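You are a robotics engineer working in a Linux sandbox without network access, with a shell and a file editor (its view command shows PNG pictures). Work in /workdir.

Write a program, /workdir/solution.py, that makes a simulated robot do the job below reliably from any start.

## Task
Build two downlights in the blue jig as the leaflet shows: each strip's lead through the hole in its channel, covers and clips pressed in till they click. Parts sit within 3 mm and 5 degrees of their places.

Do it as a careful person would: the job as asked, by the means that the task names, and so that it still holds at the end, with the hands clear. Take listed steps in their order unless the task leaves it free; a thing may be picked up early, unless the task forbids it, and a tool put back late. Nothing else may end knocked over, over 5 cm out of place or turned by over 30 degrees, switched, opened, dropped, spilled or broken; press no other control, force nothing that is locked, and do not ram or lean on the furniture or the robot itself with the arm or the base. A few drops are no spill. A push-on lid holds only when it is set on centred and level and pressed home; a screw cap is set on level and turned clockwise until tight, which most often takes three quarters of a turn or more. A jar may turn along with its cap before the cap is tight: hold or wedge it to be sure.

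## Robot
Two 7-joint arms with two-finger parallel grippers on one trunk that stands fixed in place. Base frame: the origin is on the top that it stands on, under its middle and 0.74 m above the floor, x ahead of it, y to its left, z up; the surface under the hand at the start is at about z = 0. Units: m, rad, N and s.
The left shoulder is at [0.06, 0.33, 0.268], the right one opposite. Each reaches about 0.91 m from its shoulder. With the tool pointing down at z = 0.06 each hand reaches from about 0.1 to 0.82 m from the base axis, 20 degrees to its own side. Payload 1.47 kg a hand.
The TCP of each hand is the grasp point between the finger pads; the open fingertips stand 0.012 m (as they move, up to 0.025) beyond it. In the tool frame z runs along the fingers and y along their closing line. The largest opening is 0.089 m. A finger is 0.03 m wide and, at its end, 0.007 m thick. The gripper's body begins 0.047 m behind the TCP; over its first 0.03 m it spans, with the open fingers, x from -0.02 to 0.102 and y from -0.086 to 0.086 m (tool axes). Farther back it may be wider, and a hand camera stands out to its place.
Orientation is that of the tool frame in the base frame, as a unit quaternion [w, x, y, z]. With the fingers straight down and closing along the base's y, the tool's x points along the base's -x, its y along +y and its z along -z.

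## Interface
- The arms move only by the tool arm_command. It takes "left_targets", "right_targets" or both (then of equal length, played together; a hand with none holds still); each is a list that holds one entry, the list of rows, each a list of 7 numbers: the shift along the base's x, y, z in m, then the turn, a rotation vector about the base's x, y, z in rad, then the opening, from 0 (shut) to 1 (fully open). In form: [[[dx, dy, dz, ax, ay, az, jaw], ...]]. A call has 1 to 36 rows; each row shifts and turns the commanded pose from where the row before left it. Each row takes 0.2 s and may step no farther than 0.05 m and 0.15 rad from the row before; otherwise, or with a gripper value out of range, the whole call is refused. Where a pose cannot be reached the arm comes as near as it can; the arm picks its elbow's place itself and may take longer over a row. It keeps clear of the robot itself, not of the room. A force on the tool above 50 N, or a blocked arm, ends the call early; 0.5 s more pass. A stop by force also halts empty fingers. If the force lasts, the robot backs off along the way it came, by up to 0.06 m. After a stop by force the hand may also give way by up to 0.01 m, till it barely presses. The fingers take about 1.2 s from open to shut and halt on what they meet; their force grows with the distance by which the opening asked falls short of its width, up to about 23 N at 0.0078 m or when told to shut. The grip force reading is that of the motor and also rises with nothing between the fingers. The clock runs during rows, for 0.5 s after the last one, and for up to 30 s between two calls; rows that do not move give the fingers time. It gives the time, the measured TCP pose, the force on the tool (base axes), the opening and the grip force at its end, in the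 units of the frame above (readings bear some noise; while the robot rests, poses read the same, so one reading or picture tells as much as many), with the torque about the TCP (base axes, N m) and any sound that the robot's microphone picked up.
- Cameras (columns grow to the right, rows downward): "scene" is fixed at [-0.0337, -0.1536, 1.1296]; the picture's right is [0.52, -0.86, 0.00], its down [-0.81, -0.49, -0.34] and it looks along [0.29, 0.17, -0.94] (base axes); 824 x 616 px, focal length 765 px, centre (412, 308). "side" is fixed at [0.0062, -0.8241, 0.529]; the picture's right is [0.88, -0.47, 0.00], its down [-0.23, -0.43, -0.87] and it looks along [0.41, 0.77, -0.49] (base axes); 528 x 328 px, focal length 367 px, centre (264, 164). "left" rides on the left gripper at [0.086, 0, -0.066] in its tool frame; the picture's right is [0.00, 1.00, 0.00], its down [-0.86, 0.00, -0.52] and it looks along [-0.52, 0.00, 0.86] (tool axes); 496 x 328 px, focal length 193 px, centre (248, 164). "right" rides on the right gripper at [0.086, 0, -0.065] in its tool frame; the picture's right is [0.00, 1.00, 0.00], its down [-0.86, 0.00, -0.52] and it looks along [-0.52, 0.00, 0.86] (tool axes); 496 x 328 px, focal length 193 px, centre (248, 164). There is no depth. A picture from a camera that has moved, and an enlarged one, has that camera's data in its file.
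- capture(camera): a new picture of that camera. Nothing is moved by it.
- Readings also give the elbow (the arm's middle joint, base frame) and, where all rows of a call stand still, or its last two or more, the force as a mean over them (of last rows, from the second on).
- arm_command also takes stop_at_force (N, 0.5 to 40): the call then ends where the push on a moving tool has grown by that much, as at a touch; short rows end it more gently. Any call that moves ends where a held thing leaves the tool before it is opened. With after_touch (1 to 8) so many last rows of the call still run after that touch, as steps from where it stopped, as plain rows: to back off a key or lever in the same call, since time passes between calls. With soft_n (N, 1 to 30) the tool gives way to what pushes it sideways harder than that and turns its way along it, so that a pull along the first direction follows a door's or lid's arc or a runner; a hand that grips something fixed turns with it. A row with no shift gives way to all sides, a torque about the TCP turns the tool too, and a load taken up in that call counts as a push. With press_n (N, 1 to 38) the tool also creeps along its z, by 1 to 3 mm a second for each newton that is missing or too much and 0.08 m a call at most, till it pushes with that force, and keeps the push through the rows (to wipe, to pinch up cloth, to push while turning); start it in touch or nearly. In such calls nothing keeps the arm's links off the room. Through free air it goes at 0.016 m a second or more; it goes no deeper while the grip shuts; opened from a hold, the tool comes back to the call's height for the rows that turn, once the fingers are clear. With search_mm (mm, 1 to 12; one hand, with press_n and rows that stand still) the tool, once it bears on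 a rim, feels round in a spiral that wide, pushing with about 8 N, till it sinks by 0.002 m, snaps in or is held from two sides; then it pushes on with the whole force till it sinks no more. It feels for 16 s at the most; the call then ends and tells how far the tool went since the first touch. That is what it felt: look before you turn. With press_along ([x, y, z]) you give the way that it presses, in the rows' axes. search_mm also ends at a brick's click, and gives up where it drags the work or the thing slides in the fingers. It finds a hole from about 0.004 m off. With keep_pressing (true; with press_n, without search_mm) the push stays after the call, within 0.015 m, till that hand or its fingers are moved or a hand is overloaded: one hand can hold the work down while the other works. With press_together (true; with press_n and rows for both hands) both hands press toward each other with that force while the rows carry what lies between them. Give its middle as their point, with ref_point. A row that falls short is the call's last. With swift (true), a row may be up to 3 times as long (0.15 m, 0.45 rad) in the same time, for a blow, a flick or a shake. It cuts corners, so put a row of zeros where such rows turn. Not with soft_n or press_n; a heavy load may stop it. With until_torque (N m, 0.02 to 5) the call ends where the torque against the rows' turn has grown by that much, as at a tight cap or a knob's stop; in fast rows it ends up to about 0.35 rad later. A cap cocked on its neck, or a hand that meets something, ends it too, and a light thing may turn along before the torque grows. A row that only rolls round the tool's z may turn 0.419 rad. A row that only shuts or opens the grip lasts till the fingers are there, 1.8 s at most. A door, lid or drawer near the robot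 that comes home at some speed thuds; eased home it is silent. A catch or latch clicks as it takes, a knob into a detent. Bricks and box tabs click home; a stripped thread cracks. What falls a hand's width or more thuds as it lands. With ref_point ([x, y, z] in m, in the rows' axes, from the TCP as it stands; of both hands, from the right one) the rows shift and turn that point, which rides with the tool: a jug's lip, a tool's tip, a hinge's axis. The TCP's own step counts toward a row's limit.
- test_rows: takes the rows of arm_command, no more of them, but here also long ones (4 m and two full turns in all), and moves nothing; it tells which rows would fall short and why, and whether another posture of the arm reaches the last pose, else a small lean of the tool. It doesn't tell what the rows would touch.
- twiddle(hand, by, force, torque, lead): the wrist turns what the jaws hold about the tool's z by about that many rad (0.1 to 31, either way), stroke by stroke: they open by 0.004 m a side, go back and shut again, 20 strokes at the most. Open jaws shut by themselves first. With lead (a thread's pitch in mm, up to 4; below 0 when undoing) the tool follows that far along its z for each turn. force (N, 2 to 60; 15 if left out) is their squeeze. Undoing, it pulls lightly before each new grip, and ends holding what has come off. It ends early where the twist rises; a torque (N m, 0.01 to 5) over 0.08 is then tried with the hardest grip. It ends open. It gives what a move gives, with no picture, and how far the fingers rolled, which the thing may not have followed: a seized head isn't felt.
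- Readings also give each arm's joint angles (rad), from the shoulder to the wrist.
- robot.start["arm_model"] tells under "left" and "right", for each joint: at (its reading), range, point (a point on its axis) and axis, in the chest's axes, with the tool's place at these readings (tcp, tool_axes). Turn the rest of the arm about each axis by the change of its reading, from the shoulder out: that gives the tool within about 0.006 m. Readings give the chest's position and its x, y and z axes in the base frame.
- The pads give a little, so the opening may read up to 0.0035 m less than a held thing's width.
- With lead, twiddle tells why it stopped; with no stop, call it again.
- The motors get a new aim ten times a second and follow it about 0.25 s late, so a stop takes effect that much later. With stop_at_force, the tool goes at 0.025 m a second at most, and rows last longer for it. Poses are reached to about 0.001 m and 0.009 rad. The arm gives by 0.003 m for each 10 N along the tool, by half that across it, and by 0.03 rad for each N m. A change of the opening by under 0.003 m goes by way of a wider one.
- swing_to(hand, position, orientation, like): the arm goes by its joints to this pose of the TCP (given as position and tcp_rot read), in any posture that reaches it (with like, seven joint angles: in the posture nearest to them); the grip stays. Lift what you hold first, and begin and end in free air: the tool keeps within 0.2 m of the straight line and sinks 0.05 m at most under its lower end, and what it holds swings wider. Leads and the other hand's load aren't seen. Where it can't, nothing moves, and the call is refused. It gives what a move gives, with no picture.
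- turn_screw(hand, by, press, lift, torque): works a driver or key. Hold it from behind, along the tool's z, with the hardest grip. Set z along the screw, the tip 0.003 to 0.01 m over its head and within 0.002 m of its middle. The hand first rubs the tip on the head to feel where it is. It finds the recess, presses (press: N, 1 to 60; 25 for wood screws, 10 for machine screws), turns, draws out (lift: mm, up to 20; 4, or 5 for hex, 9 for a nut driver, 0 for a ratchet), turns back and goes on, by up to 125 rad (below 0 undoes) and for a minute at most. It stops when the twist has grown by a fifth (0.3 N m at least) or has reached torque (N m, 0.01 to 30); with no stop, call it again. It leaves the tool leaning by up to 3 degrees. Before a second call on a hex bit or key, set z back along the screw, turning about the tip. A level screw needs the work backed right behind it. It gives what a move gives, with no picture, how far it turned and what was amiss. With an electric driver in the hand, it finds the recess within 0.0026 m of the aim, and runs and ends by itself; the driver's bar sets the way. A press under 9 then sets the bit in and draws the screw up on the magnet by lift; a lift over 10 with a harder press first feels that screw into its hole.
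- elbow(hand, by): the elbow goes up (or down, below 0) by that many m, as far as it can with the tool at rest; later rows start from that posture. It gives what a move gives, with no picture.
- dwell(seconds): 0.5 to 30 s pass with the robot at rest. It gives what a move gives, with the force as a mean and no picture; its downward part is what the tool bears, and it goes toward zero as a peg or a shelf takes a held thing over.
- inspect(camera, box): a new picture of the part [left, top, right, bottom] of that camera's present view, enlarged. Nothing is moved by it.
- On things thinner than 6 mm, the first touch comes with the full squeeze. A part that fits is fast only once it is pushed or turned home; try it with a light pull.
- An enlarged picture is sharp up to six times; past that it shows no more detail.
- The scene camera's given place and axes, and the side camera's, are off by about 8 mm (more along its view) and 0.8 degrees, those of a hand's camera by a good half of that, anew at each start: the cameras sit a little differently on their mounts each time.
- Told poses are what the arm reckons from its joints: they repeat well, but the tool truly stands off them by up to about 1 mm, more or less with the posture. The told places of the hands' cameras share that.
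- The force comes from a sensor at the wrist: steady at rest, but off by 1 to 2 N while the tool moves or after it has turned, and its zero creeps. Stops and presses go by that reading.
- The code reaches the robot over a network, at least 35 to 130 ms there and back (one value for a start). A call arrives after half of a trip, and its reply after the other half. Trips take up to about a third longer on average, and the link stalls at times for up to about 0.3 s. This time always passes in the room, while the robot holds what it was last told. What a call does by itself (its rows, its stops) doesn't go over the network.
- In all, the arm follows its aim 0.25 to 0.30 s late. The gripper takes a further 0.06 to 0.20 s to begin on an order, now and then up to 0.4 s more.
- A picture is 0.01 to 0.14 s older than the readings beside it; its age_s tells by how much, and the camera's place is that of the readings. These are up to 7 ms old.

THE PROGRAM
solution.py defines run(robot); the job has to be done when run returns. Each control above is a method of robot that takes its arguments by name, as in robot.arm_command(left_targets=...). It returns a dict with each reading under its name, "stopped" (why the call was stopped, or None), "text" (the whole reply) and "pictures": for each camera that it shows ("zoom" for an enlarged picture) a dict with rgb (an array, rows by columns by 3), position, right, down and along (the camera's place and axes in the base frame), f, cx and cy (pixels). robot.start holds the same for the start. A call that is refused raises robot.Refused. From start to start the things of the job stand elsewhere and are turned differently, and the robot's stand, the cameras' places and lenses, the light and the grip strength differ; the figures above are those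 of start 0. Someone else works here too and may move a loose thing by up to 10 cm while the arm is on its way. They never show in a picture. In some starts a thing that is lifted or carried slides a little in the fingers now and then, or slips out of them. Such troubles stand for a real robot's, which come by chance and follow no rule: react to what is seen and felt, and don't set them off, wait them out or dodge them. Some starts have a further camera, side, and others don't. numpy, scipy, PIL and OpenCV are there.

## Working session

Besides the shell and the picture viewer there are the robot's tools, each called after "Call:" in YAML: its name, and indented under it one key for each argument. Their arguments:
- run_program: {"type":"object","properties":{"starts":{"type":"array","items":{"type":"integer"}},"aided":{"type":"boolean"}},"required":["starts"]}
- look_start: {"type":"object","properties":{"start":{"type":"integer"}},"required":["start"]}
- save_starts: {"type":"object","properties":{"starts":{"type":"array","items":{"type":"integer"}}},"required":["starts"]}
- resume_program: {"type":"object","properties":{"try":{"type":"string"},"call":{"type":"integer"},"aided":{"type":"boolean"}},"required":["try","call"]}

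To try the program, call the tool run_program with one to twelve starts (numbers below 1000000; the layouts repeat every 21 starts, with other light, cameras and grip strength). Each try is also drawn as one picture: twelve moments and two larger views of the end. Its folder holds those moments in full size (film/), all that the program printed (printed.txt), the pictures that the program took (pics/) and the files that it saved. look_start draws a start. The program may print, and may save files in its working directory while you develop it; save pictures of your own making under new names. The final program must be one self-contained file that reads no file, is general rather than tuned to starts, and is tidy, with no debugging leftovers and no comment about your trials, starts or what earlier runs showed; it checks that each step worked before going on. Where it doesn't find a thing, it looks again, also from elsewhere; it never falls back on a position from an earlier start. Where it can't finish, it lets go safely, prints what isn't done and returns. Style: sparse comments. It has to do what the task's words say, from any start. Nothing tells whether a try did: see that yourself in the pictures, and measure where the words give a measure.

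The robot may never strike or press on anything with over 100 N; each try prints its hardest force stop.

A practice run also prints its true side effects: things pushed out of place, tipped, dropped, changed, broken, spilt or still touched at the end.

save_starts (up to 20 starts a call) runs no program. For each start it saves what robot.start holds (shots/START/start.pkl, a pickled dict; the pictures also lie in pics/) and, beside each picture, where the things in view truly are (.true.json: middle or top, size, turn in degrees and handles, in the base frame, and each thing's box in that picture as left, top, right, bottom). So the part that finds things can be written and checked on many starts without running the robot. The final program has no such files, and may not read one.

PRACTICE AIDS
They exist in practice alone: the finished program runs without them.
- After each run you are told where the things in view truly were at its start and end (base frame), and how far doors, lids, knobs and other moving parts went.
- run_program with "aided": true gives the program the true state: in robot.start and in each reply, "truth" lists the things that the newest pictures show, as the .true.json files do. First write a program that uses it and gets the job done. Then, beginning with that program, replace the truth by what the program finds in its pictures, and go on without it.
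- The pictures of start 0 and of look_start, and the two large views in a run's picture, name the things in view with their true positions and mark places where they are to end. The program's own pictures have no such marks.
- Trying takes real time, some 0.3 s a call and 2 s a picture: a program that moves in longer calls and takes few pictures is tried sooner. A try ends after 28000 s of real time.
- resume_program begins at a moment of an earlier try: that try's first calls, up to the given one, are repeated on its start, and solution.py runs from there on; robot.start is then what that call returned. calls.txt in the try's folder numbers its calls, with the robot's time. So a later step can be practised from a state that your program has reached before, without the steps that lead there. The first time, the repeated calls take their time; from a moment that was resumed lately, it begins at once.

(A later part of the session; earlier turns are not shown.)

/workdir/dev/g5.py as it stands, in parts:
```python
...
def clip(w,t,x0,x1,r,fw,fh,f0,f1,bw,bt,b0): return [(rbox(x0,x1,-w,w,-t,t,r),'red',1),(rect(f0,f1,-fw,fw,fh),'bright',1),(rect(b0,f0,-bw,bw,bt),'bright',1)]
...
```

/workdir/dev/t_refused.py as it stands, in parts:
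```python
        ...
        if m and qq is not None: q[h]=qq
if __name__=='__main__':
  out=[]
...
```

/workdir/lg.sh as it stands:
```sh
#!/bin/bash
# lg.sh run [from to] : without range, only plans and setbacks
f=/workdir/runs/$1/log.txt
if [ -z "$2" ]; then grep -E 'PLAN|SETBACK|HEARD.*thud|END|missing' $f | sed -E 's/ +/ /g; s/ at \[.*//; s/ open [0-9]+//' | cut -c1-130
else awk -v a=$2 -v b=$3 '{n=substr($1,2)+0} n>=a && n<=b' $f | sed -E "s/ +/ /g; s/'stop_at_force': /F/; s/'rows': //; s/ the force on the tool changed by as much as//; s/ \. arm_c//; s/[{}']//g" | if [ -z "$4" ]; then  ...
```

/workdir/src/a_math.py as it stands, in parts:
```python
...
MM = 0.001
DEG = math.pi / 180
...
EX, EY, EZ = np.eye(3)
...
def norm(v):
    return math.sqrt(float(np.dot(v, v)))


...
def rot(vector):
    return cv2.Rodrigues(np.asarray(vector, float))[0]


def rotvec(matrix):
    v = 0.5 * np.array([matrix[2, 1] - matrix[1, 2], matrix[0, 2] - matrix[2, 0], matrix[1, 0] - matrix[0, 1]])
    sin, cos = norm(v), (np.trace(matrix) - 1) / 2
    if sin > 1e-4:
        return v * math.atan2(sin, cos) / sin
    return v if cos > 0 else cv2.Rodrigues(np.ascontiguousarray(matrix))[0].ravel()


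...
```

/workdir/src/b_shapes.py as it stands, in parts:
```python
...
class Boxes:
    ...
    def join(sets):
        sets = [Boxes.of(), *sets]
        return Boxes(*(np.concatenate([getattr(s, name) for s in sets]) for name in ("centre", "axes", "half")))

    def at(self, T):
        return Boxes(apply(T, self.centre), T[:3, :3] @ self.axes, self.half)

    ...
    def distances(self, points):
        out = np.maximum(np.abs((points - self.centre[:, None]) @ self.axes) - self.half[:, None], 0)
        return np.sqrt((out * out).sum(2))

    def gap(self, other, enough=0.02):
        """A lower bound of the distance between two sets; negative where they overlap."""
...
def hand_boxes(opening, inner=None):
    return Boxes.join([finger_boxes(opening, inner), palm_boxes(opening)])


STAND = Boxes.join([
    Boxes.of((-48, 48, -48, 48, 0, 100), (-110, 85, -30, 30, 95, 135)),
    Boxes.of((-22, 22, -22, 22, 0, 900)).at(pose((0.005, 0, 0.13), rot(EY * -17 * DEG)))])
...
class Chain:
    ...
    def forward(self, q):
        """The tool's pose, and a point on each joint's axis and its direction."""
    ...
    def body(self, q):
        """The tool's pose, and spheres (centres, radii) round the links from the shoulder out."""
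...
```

Call:
save_starts:
  starts: [63,65,67,68,69,70,72,74,75,78,79,80]

```text
shots/63: start.pkl, pics/000_scene.true.json, pics/000_right.true.json, pics/000_left.true.json, pics/000_side.true.json
shots/65: start.pkl, pics/000_scene.true.json, pics/000_right.true.json, pics/000_left.true.json, pics/000_side.true.json
shots/67: start.pkl, pics/000_scene.true.json, pics/000_right.true.json, pics/000_left.true.json, pics/000_side.true.json
shots/68: start.pkl, pics/000_scene.true.json, pics/000_right.true.json, pics/000_left.true.json, pics/000_side.true.json
shots/69: start.pkl, pics/000_scene.true.json, pics/000_right.true.json, pics/000_left.true.json, pics/000_side.true.json
shots/70: start.pkl, pics/000_scene.true.json, pics/000_right.true.json, pics/000_left.true.json, pics/000_side.true.json
shots/72: start.pkl, pics/000_scene.true.json, pics/000_right.true.json, pics/000_left.true.json, pics/000_side.true.json
shots/74: start.pkl, pics/000_scene.true.json, pics/000_right.true.json, pics/000_left.true.json, pics/000_side.true.json
shots/75: start.pkl, pics/000_scene.true.json, pics/000_right.true.json, pics/000_left.true.json, pics/000_side.true.json
shots/78: start.pkl, pics/000_scene.true.json, pics/000_right.true.json, pics/000_left.true.json, pics/000_side.true.json
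shots/79: start.pkl, pics/000_scene.true.json, pics/000_right.true.json, pics/000_left.true.json, pics/000_side.true.json
shots/80: start.pkl, pics/000_scene.true.json, pics/000_right.true.json, pics/000_left.true.json, pics/000_side.true.json
```

```bash
cd /workdir && cat > /tmp/t.py <<'EOF'
_s=open('dev/t_refused.py').read(); exec(_s[:_s.index("if __name__")])
last=None
f=lambda q:','.join(f'{v:.1f}' for v in q)
for run,ref,h,a,b,j,c,oq,oc in rows:
    if b[4]<-.3 and b[6]>1.3 and b[0]>1.1 and b[5]<1.2:
        T,C,R=c.body(b); key=(run,h,ref)
        own=(hand_boxes(.02).at(T).distances(C[:11])-R[:11]); 
        if key!=last and (not ref or run[-3:-1] in('63','79','74','80','78')): print(run[:3],run[-3:-1],'REF' if ref else 'ok ',h,j,f(a),'->',f(b),(T[:3,3]*1000).round(),'own',round(own.min()*1000),np.unravel_index(own.argmin(),own.shape),'cam x',T[:3,0].round(1))
        last=key
EOF
python3 /tmp/t.py | awk '!s[$1$2$3$4]++' | sed 's/ \+/ /g' | head -50
```

```text
013 22 ok r 88.9 1.0,-0.1,0.0,2.4,-0.5,0.8,1.4 -> 1.3,0.7,0.0,1.2,-0.4,1.2,1.4 [317. 293. 191.] own 145 (5, 10) cam x [ 0.9 -0. 0.4]
013 24 ok r 88 1.0,-0.1,0.0,2.3,-0.5,0.8,1.4 -> 1.3,0.7,0.0,1.2,-0.4,1.2,1.4 [326. 296. 194.] own 144 (5, 10) cam x [ 0.9 -0. 0.4]
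013 29 ok r 88.9 0.2,-0.0,0.0,1.8,-0.2,1.1,0.8 -> 1.3,0.6,-0.0,1.5,-0.5,0.7,1.5 [323. 332. 210.] own 159 (5, 10) cam x [ 0.9 -0. 0.4]
013 31 ok r 88.9 1.0,-0.8,0.0,2.8,-0.3,1.0,1.1 -> 1.2,0.1,0.1,2.0,-0.5,0.9,1.6 [266. 143. 194.] own 152 (5, 10) cam x [0.9 0. 0.4]
013 31 ok l 88.9 0.9,-0.9,0.0,2.8,-0.3,1.0,1.0 -> 1.2,0.0,0.1,2.2,-0.5,0.9,1.5 [ 265. -114. 194.] own 153 (5, 10) cam x [ 0.9 -0. 0.4]
013 34 ok r 88.9 1.0,-0.1,0.1,2.3,-0.5,0.8,1.4 -> 1.3,0.7,0.0,1.2,-0.4,1.2,1.4 [316. 303. 195.] own 144 (5, 10) cam x [ 0.9 -0. 0.4]
013 34 ok l 88.9 0.2,-0.1,0.0,1.9,-0.4,1.3,0.8 -> 1.2,0.4,0.0,1.5,-0.8,1.0,1.7 [ 390. -244. 278.] own 145 (5, 10) cam x [0.8 0.1 0.6]
013 35 ok r 88.9 1.0,-0.1,0.1,2.4,-0.5,0.8,1.4 -> 1.3,0.7,0.0,1.2,-0.4,1.2,1.4 [314. 299. 196.] own 144 (5, 10) cam x [ 0.9 -0. 0.4]
013 39 ok r 88.9 1.0,-0.1,0.1,2.4,-0.5,0.8,1.4 -> 1.3,0.7,0.0,1.2,-0.4,1.2,1.4 [315. 301. 194.] own 144 (5, 10) cam x [ 0.9 -0. 0.4]
013 39 ok l 0.0 0.9,-0.5,-0.2,2.6,-0.5,1.2,-0.1 -> 1.4,0.1,0.1,2.3,-1.2,1.0,2.3 [272. -96. 143.] own 119 (7, 10) cam x [ 0.6 -0. 0.8]
013 40 ok l 88.9 1.0,-0.2,0.1,2.5,-0.4,0.8,1.3 -> 1.3,0.5,0.0,1.5,-0.4,1.1,1.5 [ 318. -261. 194.] own 149 (5, 10) cam x [0.9 0. 0.4]
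013 42 ok r 88.9 0.9,0.1,0.1,2.1,-0.0,0.9,2.1 -> 1.1,-0.4,0.0,2.6,-0.5,0.8,1.4 [265. -18. 194.] own 157 (5, 10) cam x [0.9 0. 0.4]
013 42 ok l 13.6 0.2,-0.1,0.0,2.0,-0.5,1.2,1.0 -> 1.2,0.5,0.0,1.7,-1.1,0.9,2.0 [ 422. -202. 193.] own 139 (7, 10) cam x [0.7 0.1 0.7]
013 51 ok r 88.9 1.1,-0.3,0.1,2.5,-0.4,0.8,1.4 -> 1.3,0.5,0.0,1.5,-0.4,1.2,1.5 [273. 254. 233.] own 144 (5, 10) cam x [0.9 0. 0.4]
013 51 ok l 88.9 0.6,-0.5,0.0,2.7,0.0,1.0,1.7 -> 1.1,-0.3,0.1,2.5,-0.4,0.8,1.4 [271. -10. 195.] own 157 (5, 10) cam x [0.9 0. 0.4]
014 43 ok r 88 1.0,-0.1,0.1,2.3,-0.5,0.8,1.4 -> 1.3,0.7,-0.0,1.2,-0.4,1.2,1.4 [321. 303. 196.] own 144 (5, 10) cam x [ 0.9 -0. 0.4]
014 46 ok r 88.9 1.0,-0.1,0.0,2.3,-0.5,0.8,1.4 -> 1.3,0.7,0.0,1.2,-0.4,1.2,1.4 [321. 305. 190.] own 144 (5, 10) cam x [0.9 0. 0.4]
014 48 ok r 88.9 1.0,-0.5,0.1,2.7,-0.4,0.8,1.4 -> 1.3,0.3,0.0,1.7,-0.4,1.1,1.5 [269. 208. 235.] own 147 (5, 10) cam x [0.9 0. 0.4]
014 48 ok l 88.9 0.7,-0.4,0.0,2.6,0.0,0.9,1.8 -> 1.2,-0.1,0.1,2.3,-0.5,0.8,1.5 [268. -65. 194.] own 155 (5, 10) cam x [ 0.9 -0. 0.4]
014 55 ok r 88.9 1.0,-0.1,0.1,2.3,-0.5,0.8,1.4 -> 1.3,0.7,-0.0,1.2,-0.4,1.2,1.4 [322. 302. 193.] own 144 (5, 10) cam x [ 0.9 -0. 0.4]
014 57 ok r 88.9 0.9,-0.3,0.1,2.5,-0.4,0.8,1.3 -> 1.2,0.5,0.0,1.5,-0.4,1.1,1.4 [320. 249. 191.] own 149 (5, 10) cam x [0.9 0. 0.4]
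015 43 ok r 88 1.0,-0.1,0.1,2.3,-0.5,0.8,1.4 -> 1.3,0.7,0.0,1.2,-0.4,1.2,1.4 [322. 301. 192.] own 144 (5, 10) cam x [ 0.9 -0. 0.4]
015 46 ok r 88.9 1.0,-0.1,0.0,2.3,-0.5,0.8,1.4 -> 1.3,0.7,0.0,1.2,-0.4,1.2,1.4 [323. 303. 193.] own 144 (5, 10) cam x [ 0.9 -0. 0.4]
015 46 ok l 80.0 0.2,-0.6,0.0,2.5,-0.5,1.1,0.8 -> 1.1,-0.5,0.1,2.8,-1.1,0.7,1.6 [277. 40. 193.] own 158 (5, 10) cam x [ 0.6 -0.4 0.7]
015 48 ok r 88.9 1.1,-0.5,0.1,2.7,-0.4,0.8,1.4 -> 1.3,0.3,0.0,1.7,-0.4,1.1,1.5 [267. 206. 233.] own 147 (5, 10) cam x [0.9 0. 0.4]
015 48 ok l 88.9 0.7,-0.4,0.0,2.6,0.0,0.9,1.8 -> 1.2,-0.1,0.0,2.3,-0.5,0.8,1.5 [272. -60. 195.] own 155 (5, 10) cam x [0.9 0. 0.4]
015 55 ok r 88.9 1.0,-0.1,0.0,2.3,-0.5,0.8,1.4 -> 1.3,0.7,0.0,1.2,-0.4,1.2,1.4 [317. 306. 190.] own 144 (5, 10) cam x [0.9 0. 0.4]
015 55 ok l 80.0 1.0,-0.2,0.3,3.0,-1.9,1.4,1.3 -> 1.2,-0.5,0.1,2.7,-0.8,1.1,2.4 [283. 93. 198.] own 109 (7, 10) cam x [0.6 0.5 0.6]
017 63 ok r 88.9 1.1,-0.3,0.1,2.5,-0.4,0.8,1.4 -> 1.3,0.5,0.0,1.5,-0.4,1.2,1.5 [278. 252. 233.] own 144 (5, 10) cam x [ 0.9 -0. 0.4]
017 63 ok l 88.9 0.6,-0.5,0.0,2.7,0.0,1.0,1.7 -> 1.1,-0.3,0.1,2.5,-0.5,0.8,1.5 [268. -8. 195.] own 157 (5, 10) cam x [0.9 0. 0.4]
017 63 REF l 0.0 0.5,-0.7,-0.1,2.9,1.2,0.8,-2.0 -> 1.4,-0.5,0.0,2.8,-0.6,0.9,1.9 [176. 57. 148.] own 147 (7, 10) cam x [0.9 0. 0.5]
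017 63 REF r 0.0 0.5,-0.7,-0.1,2.9,1.2,0.8,-2.0 -> 1.5,-0.1,0.0,2.5,-0.7,0.9,1.9 [174. 56. 153.] own 143 (7, 10) cam x [ 0.9 -0. 0.5]
017 65 ok r 88.9 0.8,-0.6,0.0,2.8,-0.4,0.8,1.1 -> 1.2,0.2,0.0,2.0,-0.5,0.9,1.5 [316. 150. 198.] own 154 (5, 10) cam x [0.9 0. 0.4]
017 65 ok l 88.9 0.3,-0.2,0.0,2.2,-0.5,1.2,1.1 -> 1.2,0.1,0.1,2.1,-1.0,0.8,2.2 [ 352. -130. 194.] own 127 (7, 10) cam x [0.7 0.3 0.7]
017 67 ok r 88.9 1.0,-0.1,0.0,2.3,-0.5,0.8,1.4 -> 1.3,0.7,0.0,1.1,-0.4,1.2,1.4 [327. 305. 192.] own 143 (5, 10) cam x [ 0.9 -0. 0.4]
017 68 ok r 88.9 1.0,-0.1,0.1,2.3,-0.5,0.8,1.4 -> 1.3,0.7,0.0,1.2,-0.4,1.2,1.4 [315. 303. 191.] own 144 (5, 10) cam x [0.9 0. 0.4]
017 69 ok r 88.9 1.1,-0.5,0.1,2.7,-0.4,0.8,1.4 -> 1.3,0.3,0.0,1.7,-0.4,1.1,1.5 [270. 208. 233.] own 147 (5, 10) cam x [0.9 0. 0.4]
017 69 ok l 88.9 0.7,-0.4,0.0,2.6,0.0,0.9,1.8 -> 1.1,-0.1,0.1,2.3,-0.5,0.8,1.5 [267. -62. 195.] own 155 (5, 10) cam x [0.9 0. 0.4]
017 70 ok r 88.9 1.2,-1.2,-0.7,3.1,-0.9,0.3,1.2 -> 1.2,-0.9,-0.9,3.1,-1.5,0.1,1.6 [259. -57. 209.] own 122 (5, 0) cam x [0.9 0. 0.5]
017 70 ok l 88.9 1.2,-0.6,0.1,2.8,-0.8,0.9,1.3 -> 1.7,-1.0,0.1,2.8,-0.6,1.1,1.4 [135. 59. 275.] own 126 (5, 0) cam x [ 0.6 -0.4 0.6]
017 72 ok r 88 0.9,0.1,0.1,2.1,-0.0,0.9,2.1 -> 1.1,-0.4,0.0,2.6,-0.5,0.8,1.4 [266. -13. 195.] own 157 (5, 10) cam x [0.9 0. 0.4]
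017 72 ok l 88 0.6,-0.5,0.0,2.7,0.0,1.0,1.7 -> 1.1,-0.3,0.1,2.5,-0.5,0.8,1.4 [268. -8. 191.] own 157 (5, 10) cam x [ 0.9 -0. 0.4]
017 74 ok r 88.9 0.9,-0.4,0.0,2.6,-0.4,0.7,1.2 -> 1.2,0.3,0.0,1.8,-0.4,1.0,1.5 [324. 200. 198.] own 152 (5, 10) cam x [ 0.9 -0. 0.4]
017 74 REF l 0.0 0.5,-0.5,0.1,2.8,1.4,0.9,-1.9 -> 1.4,-0.3,0.0,2.7,-0.9,0.8,2.0 [224. 3. 151.] own 140 (7, 10) cam x [0.8 0. 0.6]
017 74 REF r 0.0 0.5,-0.7,-0.1,2.9,1.2,0.8,-2.1 -> 1.2,-0.3,0.0,2.6,-0.5,0.8,1.6 [227. 4. 159.] own 156 (5, 10) cam x [0.9 0. 0.4]
017 78 ok r 88.9 0.9,-0.3,0.1,2.5,-0.4,0.8,1.3 -> 1.2,0.5,0.0,1.5,-0.4,1.1,1.4 [320. 249. 191.] own 149 (5, 10) cam x [0.9 0. 0.4]
017 78 ok l 45.0 0.2,0.0,0.1,1.8,-0.3,1.1,0.8 -> 1.3,0.6,-0.0,1.4,-0.6,0.7,1.6 [ 323. -344. 207.] own 158 (5, 10) cam x [0.9 0. 0.5]
017 79 ok r 88.9 0.9,-0.5,0.0,2.7,-0.4,0.8,1.2 -> 1.2,0.3,0.0,1.8,-0.4,1.0,1.5 [311. 194. 192.] own 152 (5, 10) cam x [0.9 0. 0.4]
017 79 ok l 45.0 1.2,0.4,0.0,1.8,-0.0,1.0,1.3 -> 1.4,0.0,-0.0,2.1,-0.6,0.8,2.1 [ 242. -146. 209.] own 135 (7, 10) cam x [0.8 0.4 0.4]
017 79 REF r 0.0 0.8,-0.4,0.1,2.7,0.5,1.1,-0.3 -> 1.3,-0.4,0.0,2.6,-0.6,0.9,1.7 [228. 6. 202.] own 149 (5, 10) cam x [ 0.9 -0. 0.5]
```

```bash
cd /workdir && cat > /tmp/t.py <<'EOF'
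_s=open('dev/t_refused.py').read(); exec(_s[:_s.index("if __name__")].replace('01[3-9]','01[2-9]'))
f=lambda q:','.join(f'{v:.1f}' for v in q)
out=[]
for run,ref,h,a,b,j,c,oq,oc in rows:
    if j==0 and a is not None:
        Ts=[c.forward(a+s*(b-a))[0] for s in np.linspace(0,1,21)]; g=np.array([T[2,:3] for T in Ts])
        ang=lambda u,v:np.arccos(np.clip(u@v,-1,1))/DEG
        d0,d1=ang(g,g[0]),ang(g,g[-1])
        out.append((ref,round(d0[-1]),round(d0.max()),round(np.minimum(d0,d1).max()),round((d0+d1).max()-d0[-1]),round(d0.max()-d0[-1]),run[1:3]+'_'+run[-3:-1]))
print('ref,end,max0,maxmin,excess,over')
R=sorted({o for o in out if o[0]},key=lambda o:o[5]); print(len(R)); print([o[1:] for o in R[:30]])
K=sorted({o for o in out if not o[0]},key=lambda o:-o[5]); print(len(K)); print([o[1:] for o in K[:20]])
EOF
python3 /tmp/t.py
```

```text
ref,end,max0,maxmin,excess,over
154
[(78, 78, 50, 26, 0, '17_68'), (46, 47, 33, 21, 0, '17_69'), (39, 40, 28, 19, 0, '17_72'), (59, 59, 41, 23, 0, '17_79'), (40, 40, 29, 20, 0, '17_69'), (45, 45, 33, 21, 0, '17_79'), (44, 44, 31, 20, 0, '17_79'), (58, 58, 40, 23, 0, '17_79'), (50, 50, 36, 25, 0, '17_79'), (143, 143, 78, 19, 0, '12_33'), (77, 77, 52, 29, 0, '13_24'), (51, 51, 37, 27, 0, '17_79'), (78, 78, 51, 26, 0, '17_68'), (77, 77, 50, 28, 0, '13_24'), (53, 53, 31, 11, 0, '12_26'), (22, 22, 12, 2, 0, '12_28'), (50, 50, 37, 27, 0, '17_79'), (45, 45, 34, 23, 0, '17_72'), (129, 129, 65, 8, 0, '12_33'), (47, 47, 34, 22, 0, '17_63'), (45, 45, 32, 20, 0, '17_79'), (47, 47, 34, 22, 0, '17_79'), (46, 46, 33, 21, 0, '17_72'), (130, 130, 65, 7, 0, '12_33'), (46, 46, 33, 22, 0, '17_72'), (44, 44, 31, 19, 0, '17_79'), (51, 51, 38, 26, 0, '17_79'), (45, 46, 33, 22, 0, '17_72'), (45, 45, 34, 24, 0, '17_72'), (52, 52, 38, 23, 0, '17_72')]
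585
[(17, 77, 62, 122, 59, '12_26'), (18, 77, 70, 128, 59, '13_24'), (29, 59, 32, 62, 30, '12_23'), (42, 64, 40, 54, 22, '17_63'), (52, 74, 41, 50, 22, '17_79'), (0, 22, 22, 43, 21, '17_69'), (46, 65, 37, 44, 20, '13_42'), (62, 81, 46, 46, 19, '17_79'), (91, 110, 62, 52, 19, '12_33'), (3, 21, 21, 42, 18, '13_40'), (31, 48, 20, 35, 17, '17_74'), (55, 70, 41, 38, 15, '17_80'), (35, 48, 27, 30, 13, '17_80'), (1, 13, 13, 26, 12, '12_30'), (1, 12, 12, 23, 11, '13_35'), (1, 12, 11, 22, 11, '15_55'), (0, 10, 10, 20, 10, '17_69'), (0, 10, 10, 20, 10, '13_24'), (0, 10, 10, 20, 10, '17_72'), (45, 53, 32, 27, 9, '17_63')]
```

```bash
cd /workdir && cat > /tmp/t.py <<'EOF'
_s=open('dev/t_refused.py').read(); exec(_s[:_s.index("if __name__")].replace('01[3-9]','01[2-9]'))
f=lambda q:','.join(f'{v:.1f}' for v in q)
X=[];Y=[];N=[]
for run,ref,h,a,b,j,c,oq,oc in rows:
    if j==0 and a is not None:
        S=np.linspace(0,1,21); Ts=[c.forward(a+s*(b-a))[0] for s in S]; g=np.array([T[2,:3] for T in Ts])
        ang=lambda u,v:np.arccos(np.clip((u*v).sum(-1),-1,1))/DEG
        rv=rotvec(Ts[-1][:3,:3]@Ts[0][:3,:3].T); Rs=[rot(s*rv)@Ts[0][:3,:3] for s in S]; gs=np.array([R[2] for R in Rs])
        d0,d1=ang(g,g[0]),ang(g,g[-1]); gl=g[0]+S[:,None]*(g[-1]-g[0]); gl/=np.linalg.norm(gl,axis=1)[:,None]
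        P=np.array([T[:3,3] for T in Ts]); tilt=ang(g,-EZ); z=np.array([T[:3,2] for T in Ts])
        F=dict(slerp_g=ang(g,gs).max(),lin_g=ang(g,gl).max(),full=max(norm(rotvec(T[:3,:3]@R.T)) for T,R in zip(Ts,Rs))/DEG,turn=norm(rv)/DEG,
          sink=(min(P[0,2],P[-1,2])-P[:,2].min())/MM,stray=np.linalg.norm(P-P[0]-S[:,None]*(P[-1]-P[0]),axis=1).max()/MM,
          overtilt=tilt.max()-tilt[[0,-1]].max(),undertilt=tilt[[0,-1]].min()-tilt.min(),dq=np.abs(b-a).max(),zdev=ang(z,np.array([R[:,2] for R in Rs])).max(),
          pole=-min((STAND.distances(c.body(a+s*(b-a))[1])-c.body(a)[2]).min() for s in S)/MM,
          tippole=-STAND.distances(P).min()/MM, tipend=-STAND.distances(P[-1:]).min()/MM, handpole=-min(hand_boxes(.02).at(T).gap(STAND,.3) for T in Ts)/MM,
          poleend=-(STAND.distances(c.body(b)[1])-c.body(a)[2]).min()/MM)
        X.append(list(F.values())); Y.append(ref); N.append(run)
X=np.array(X);Y=np.array(Y); new=np.array([n[:3]!='012' for n in N])
for i,k in enumerate(F): print(k,'ok',np.percentile(X[~Y,i],[90,98,99.5,100]).round(1),'ref',np.percentile(X[Y&new,i],[0,5,25,50,100]).round(1))
EOF
python3 /tmp/t.py
```

```text
slerp_g ok [17.3 56.7 81.3 97.6] ref [  2.2  17.3  19.4  23.1 112.5]
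lin_g ok [23.3 46.9 52.5 72.7] ref [ 10.6  22.7  25.5  34.2 116.3]
full ok [ 20.2 178.9 179.6 179.9] ref [  3.1  17.7  19.9  24.6 179.5]
turn ok [126.9 174.5 179.7 179.9] ref [ 70.5  71.   74.   83.7 180. ]
sink ok [ 0.   8.3 17.2 25.4] ref [ 0.   0.   0.   2.5 35.8]
stray ok [ 78.8 117.6 133.8 138.1] ref [ 12.   34.7  44.1  50.5 104.4]
overtilt ok [ 0.2  2.8  7.5 11.2] ref [0.  0.  0.  0.  0.5]
undertilt ok [ 0.8  6.2 15.9 27.2] ref [ 0.   0.  14.8 18.  34.3]
dq ok [2.5 3.9 4.6 5.2] ref [0.9 2.  2.1 2.6 5.6]
zdev ok [18.  27.3 33.7 66.4] ref [ 2.9 14.2 19.1 21.8 84.6]
pole ok [-137.8  -71.7  -51.   -22.8] ref [-165.2 -162.8 -140.   -90.6  -50.7]
tippole ok [-86.7 -62.6 -57.9 -48.6] ref [-456.9 -342.5 -125.9  -96.6  -48.6]
tipend ok [-120.4  -74.9  -62.2  -56.8] ref [-502.3 -427.1 -161.5 -124.5  -91.6]
handpole ok [-44.  -30.  -25.  -15.3] ref [-300.  -274.2  -81.1  -61.5  -24. ]
poleend ok [-156.6  -77.6  -58.5  -22.8] ref [-208.8 -170.5 -147.2  -90.6  -50.7]
```

```bash
cd /workdir && cat > /tmp/t.py <<'EOF'
_s=open('dev/t_refused.py').read(); exec(_s[:_s.index("if __name__")])
f=lambda q:','.join(f'{v:.1f}' for v in q)
seen=set()
for run,ref,h,a,b,j,c,oq,oc in rows:
    if j==0 and a is not None:
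        S=np.linspace(0,1,21); Ts=[c.forward(a+s*(b-a))[0] for s in S]; g=np.array([T[2,:3] for T in Ts])
        roll=np.arcsin(g[:,1])/DEG; pitch=np.arctan2(g[:,0],-g[:,2])/DEG
        ex=np.abs(roll).max()-np.abs(roll[[0,-1]]).max()
        seen.add((round(ex),ref,run[1:3]+'_'+run[-3:-1],round(np.abs(roll).max())))
print('ok',[(a,c,d) for a,b,c,d in sorted(seen)[::-1] if not b][:14]); print('ref',[(a,c,d) for a,b,c,d in sorted(seen) if b][:14])
n=0
for run,ref,h,a,b,j,c,oq,oc in rows:
    T=c.forward(b)[0]
    if j==0 and a is not None and not ref and (T[0,3]<.26 and T[0,2]>.3 and T[2,2]<-.7 or a[4]*b[4]<-.1) and n<22: n+=1; print(run[1:3],run[-3:-1],h,f(a),'->',f(b),(T[:3,3]*1000).round())
EOF
python3 /tmp/t.py | sed 's/ \+/ /g'
```

```text
ok [(50, '17_63', 53), (50, '17_63', 52), (48, '17_79', 48), (48, '13_22', 48), (47, '17_74', 47), (47, '17_68', 48), (47, '17_63', 47), (47, '13_35', 47), (46, '17_74', 46), (46, '17_67', 46), (46, '13_24', 47), (45, '17_80', 46), (45, '17_78', 45), (45, '17_72', 45)]
ref [(0, '13_39', 18), (0, '17_63', 26), (0, '17_63', 27), (0, '17_63', 28), (0, '17_63', 33), (0, '17_65', 39), (0, '17_69', 27), (0, '17_69', 28), (0, '17_69', 32), (0, '17_69', 33), (0, '17_72', 26), (0, '17_72', 27), (0, '17_72', 28), (0, '17_72', 33)]
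13 22 l 0.2,-0.6,-0.0,2.8,0.0,1.2,-1.8 -> 1.4,-0.8,0.1,2.9,-0.8,1.1,-1.3 [222. 102. 206.]
13 22 l 1.4,-0.8,0.1,2.9,-0.8,1.1,-1.3 -> 1.3,-0.7,0.1,3.0,-0.9,0.9,-1.2 [223. 102. 155.]
13 22 l 0.7,-0.4,0.0,2.4,0.4,1.0,2.1 -> 1.1,-1.2,-0.6,3.0,-0.6,1.3,-2.1 [240. 235. 157.]
13 24 r -0.1,0.4,0.0,1.9,0.5,1.6,-2.6 -> 1.4,-0.0,0.1,2.2,-0.9,1.1,-1.1 [221. 105. 204.]
13 24 r 1.4,-0.0,0.1,2.2,-0.9,1.1,-1.1 -> 1.4,0.1,0.1,2.3,-0.9,1.0,-1.0 [222. 105. 153.]
13 24 l 0.6,-0.9,0.3,3.0,0.4,1.5,0.3 -> 1.0,-0.0,0.1,2.4,-0.6,0.7,-1.6 [299. -56. 145.]
13 24 l 0.2,-0.6,-0.1,2.9,1.4,1.2,-2.2 -> 1.0,0.1,0.1,2.2,-0.1,1.0,-0.5 [299. -33. 142.]
13 24 l 1.0,0.1,0.0,2.1,-0.1,1.2,-0.5 -> 0.3,-0.4,-0.1,2.9,1.4,1.1,-2.4 [304. 83. 183.]
13 29 l -0.9,-0.9,-0.0,2.9,0.3,1.5,0.7 -> 0.1,-0.6,0.0,2.7,-0.4,1.5,1.9 [264. 401. 207.]
13 31 r 0.9,-1.3,-0.7,2.9,-0.5,1.6,0.8 -> 1.0,0.2,0.0,2.0,0.2,1.1,0.9 [269. 109. 165.]
13 31 r 0.1,0.1,-0.0,2.3,-0.6,1.5,2.7 -> 0.7,0.7,0.0,1.4,0.4,1.6,0.6 [390. 83. 143.]
13 31 r 0.8,0.4,0.0,2.0,-0.6,1.6,2.6 -> 0.6,0.3,-0.0,1.7,0.3,1.6,0.5 [388. -44. 198.]
13 31 r 0.2,0.0,0.5,2.2,-0.0,1.4,-2.0 -> 1.4,-0.1,0.1,2.3,-0.6,1.0,-1.3 [177. 84. 203.]
13 31 r 1.4,-0.1,0.1,2.3,-0.6,1.0,-1.3 -> 1.4,-0.0,0.1,2.4,-0.7,0.9,-1.2 [174. 82. 150.]
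13 35 r 0.4,0.4,0.2,1.8,0.2,1.7,-2.8 -> 1.1,0.0,0.2,2.2,-0.9,0.9,-1.2 [291. 107. 205.]
13 35 r 1.1,0.0,0.2,2.2,-0.9,0.9,-1.2 -> 1.4,0.1,0.1,2.3,-0.9,1.0,-1.0 [222. 108. 157.]
13 35 l 0.6,-0.7,-0.1,2.9,1.2,0.8,-2.0 -> 1.1,-1.1,-0.6,3.0,-0.5,1.3,0.9 [237. 237. 155.]
13 39 l 1.4,0.0,0.2,2.4,-0.7,1.2,2.1 -> 1.4,-0.1,0.3,2.4,-0.7,1.3,2.0 [179. -13. 174.]
13 39 r 0.4,0.2,0.1,2.1,0.4,1.6,-2.8 -> 1.4,-0.0,0.1,2.2,-0.9,1.1,-1.1 [223. 105. 205.]
13 39 r 1.4,-0.0,0.1,2.2,-0.9,1.1,-1.1 -> 1.4,0.1,0.1,2.3,-0.9,1.0,-1.0 [221. 104. 154.]
13 39 r 0.5,0.3,-0.0,2.1,-0.8,1.4,2.5 -> 0.7,0.9,0.0,1.0,0.4,1.7,0.7 [435. 106. 148.]
13 40 r 0.2,0.1,-0.0,2.2,-0.5,1.5,2.7 -> 1.4,-0.6,0.1,2.8,-0.8,1.1,-1.2 [221. -64. 205.]
```

```bash
cd /workdir && ./lg.sh 017_start72 640 830 q | grep "PLAN\|swing\|REFUSED\|SETB\|load\|take" | sed -E 's/F \[[^]]*\]//; s/swing_to it found no way there; nothing moved//; s/bel.* yaw/yaw/; s/ sup.*//' | awk '/SETB/{skip=1; print} /PLAN/{skip=0} !skip' | head -64; ./lg.sh 013_start39 1 2000 q | grep -B4 -A3 REFUSED | grep "swing\|REFUSED" | sed -E 's/F \[[^]]*\]//; s/swing_to it found no way there; nothing moved//'
```

```text
[640 920s] . swing l [263.4 -91.5 141.3]  w 20.2 q=0.73,0.69,0.05,1.54,0.66,1.77,-2.53
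[642 921s] load #162 clip bel 0.81
[644 927s] load #163 clip bel 0.84
[650 935s] PLAN clip [240.5 -92.3 4.5] yaw -1.8 tilt 90.0 right cost 1.8 width 20 open 34 tooltilt 10 at [ 24.3 0. -12.4]
[651 962s] . swing l [444.5 249.6 271.1] w 33.8 q=0.04,0.04,-0.04,1.88,0.33,1.66,-1.27
[652 964s] . swing l [270.8 541.1 359.6] w 33.8 q=-0.75,-0.60,-0.02,2.20,-0.01,1.54,0.02
[654 968s] . swing r [228.1 -92. 143.2] w 34.6 q=0.85,-0.41,0.02,2.68,0.16,0.99,0.76
[656 969s] take #165 clip yaw -5.7 tilt 90.0
[658 974s] take #166 clip yaw -3.1 tilt 90.0
[663 981s] load #167 clip bel 0.99
[664 986s] . swing r [296.8 -76.1 204.4] w 20.2 q=0.56,-0.66,-0.10,2.92,1.25,0.78,-2.05
[667 992s] . swing l [297.1 76.7 211.8] w 33.8 q=0.54,-0.69,-0.09,2.92,1.22,0.79,-2.02
[669 993s] take #168 clip yaw -91.9 tilt 26.3
[671 995s] take #169 clip yaw -91.9 tilt 26.4
[676 1006s] . swing r [ 271.2 -541.7 360.4] w 32.0 q=-0.75,-0.60,-0.03,2.20,-0.01,1.54,0.02
[678 1007s] load #170 clip bel 1.00
[678 1007s] REFUSED  to q=1.42,-0.59,0.04,2.86,-0.62,0.88,1.82
[679 1008s] . swing l [299.7 29.3 226.6] w 20.2 q=0.64,-0.59,0.01,2.83,1.35,0.69,-1.98
[679 1008s] REFUSED  to q=1.42,-0.59,0.04,2.86,-0.62,0.88,1.82
[680 1010s] . swing l [299.6 28.4 276.1] w 20.2 q=0.59,-0.70,0.02,2.77,1.19,0.77,-1.77
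[680 1010s] REFUSED  to q=1.42,-0.59,0.04,2.86,-0.62,0.88,1.82
[680 1010s] SETBACK the left arm found no way
[722 1056s] PLAN clip [ 267.6 -114.4 4.5] yaw -130.6 tilt 90.0 left cost 1.8 width 20 open 34 tooltilt 10 at [-24.3 0. -17.4]
[723 1088s] . swing l [276.1 -99.5 144.2] w 88.9 q=1.13,0.20,0.04,2.02,-0.17,1.02,-0.84
[726 1090s] take #172 clip yaw -125.3 tilt 90.0
[728 1095s] take #173 clip yaw 62.8 tilt 90.0
[733 1102s] load #174 clip bel 0.95
[734 1105s] . swing l [302.1 78.3 200.6] w 20.2 q=0.44,-0.55,-0.07,2.85,1.20,0.93,-1.99
[737 1111s] . swing r [302.6 -77. 211.8] w 88.9 q=0.44,-0.58,-0.07,2.84,1.18,0.93,-1.94
[740 1114s] take #175 clip yaw -91.6 tilt 26.2
[742 1116s] take #176 clip yaw -91.6 tilt 26.1
[747 1126s] . swing l [271. 541.1 359.7] w 31.7 q=-0.80,-0.60,0.01,2.20,0.01,1.54,-0.01
[749 1127s] load #177 clip bel 1.00
[749 1127s] REFUSED  to q=1.49,-0.18,0.02,2.37,-0.58,1.02,1.87
[750 1128s] . swing r [300. -28.9 225.5] w 20.2 q=0.53,-0.53,0.04,2.77,1.28,0.84,-1.88
[750 1128s] REFUSED  to q=1.47,-0.10,0.02,2.43,-0.64,0.89,1.96
[751 1130s] . swing r [299.8 -29.4 275.5] w 20.2 q=0.50,-0.63,0.04,2.71,1.16,0.92,-1.70
[751 1130s] REFUSED  to q=1.47,-0.10,0.02,2.43,-0.64,0.89,1.96
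[751 1130s] SETBACK the right arm found no way
[794 1177s] PLAN clip [256.8 -92.2 4.5] yaw -41.2 tilt 90.0 right cost 1.8 width 20 open 34 tooltilt 10 at [-24.3 0. -17.4]
[795 1206s] . swing r [274. -91.8 144. ] w 88.9 q=0.83,-0.48,0.09,2.78,-0.14,0.73,1.01
[798 1208s] take #179 clip yaw -68.9 tilt 90.0
[800 1213s] take #180 clip yaw -177.2 tilt 90.0
[805 1220s] load #181 clip bel 0.99
[806 1222s] . swing r [301.8 -63.4 224.9] w 11.9 q=0.61,-0.59,-0.02,2.71,0.70,0.83,1.77
[809 1229s] . swing l [302.7 86.9 183.3] w 88.9 q=0.15,-0.29,-0.04,2.88,1.47,1.29,-2.50
[812 1232s] take #182 clip yaw 92.1 tilt 45.9
[814 1234s] take #183 clip yaw 92.1 tilt 46.3
[819 1244s] . swing r [ 270.8 -542.2 360.3] w 24.1 q=-0.76,-0.60,-0.02,2.20,-0.01,1.54,0.01
[821 1245s] load #184 clip bel 1.00
[822 1247s] . swing l [300.7 30.4 216.4] w 20.2 q=0.28,-0.38,0.08,2.85,1.66,1.18,-2.38
[823 1250s] . swing l [127.6 83.5 143.3] w 20.2 q=0.86,-0.53,0.07,2.81,0.56,1.12,-0.34
[823 1250s] REFUSED  to q=1.46,-0.68,0.03,2.78,-0.55,1.05,1.72
[824 1251s] . swing l [127.7 83.9 192.3] w 20.2 q=0.84,-0.63,0.06,2.73,0.52,1.28,-0.26
[824 1251s] REFUSED  to q=1.42,-0.58,0.04,2.86,-0.62,0.88,1.82
[825 1252s] . swing l [127.7 83.5 241.9] w 20.2 q=0.83,-0.68,0.04,2.62,0.49,1.43,-0.20
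[825 1252s] REFUSED  to q=1.42,-0.58,0.04,2.86,-0.62,0.88,1.82
[825 1252s] SETBACK the left arm found no way
[155 180s] REFUSED  to q=0.91,-0.45,-0.33,2.67,-0.57,1.12,-0.10
[156 182s] . swing l [208.9 242.8 195.6] w 19.9 q=0.43,-1.12,-0.59,2.93,0.09,1.41,-2.37
[157 186s] . swing l [341. 227.4 186.3]  w 19.9 q=0.88,-0.49,-0.25,2.62,-0.52,1.18,-0.07
[158 189s] . swing l [270.1 -96.5 143.8]  w 19.9 q=1.36,0.14,0.07,2.30,-1.16,0.99,2.26
[766 1141s] . swing l [360.3 366.2 193.6] w 19.9 q=-0.23,-0.52,0.00,2.62,0.19,1.09,1.24
[766 1141s] REFUSED  to q=0.28,-0.39,-0.08,2.89,1.44,1.13,-2.40
[767 1142s] . swing l [360.7 366.1 243.6] w 19.9 q=-0.24,-0.56,-0.00,2.51,0.18,1.24,1.26
[768 1147s] . swing l [302.3 82.6 180.7]  w 19.9 q=0.28,-0.38,-0.08,2.89,1.45,1.13,-2.40
```

```bash
cd /workdir && wc -l src/*.py
```

```text
   108 src/a_math.py
   355 src/b_shapes.py
   256 src/c_vision.py
   403 src/d_find.py
   209 src/e_arm.py
   186 src/f_cell.py
   309 src/g_plan.py
   247 src/h_hands.py
   173 src/i_job.py
  2246 total
```

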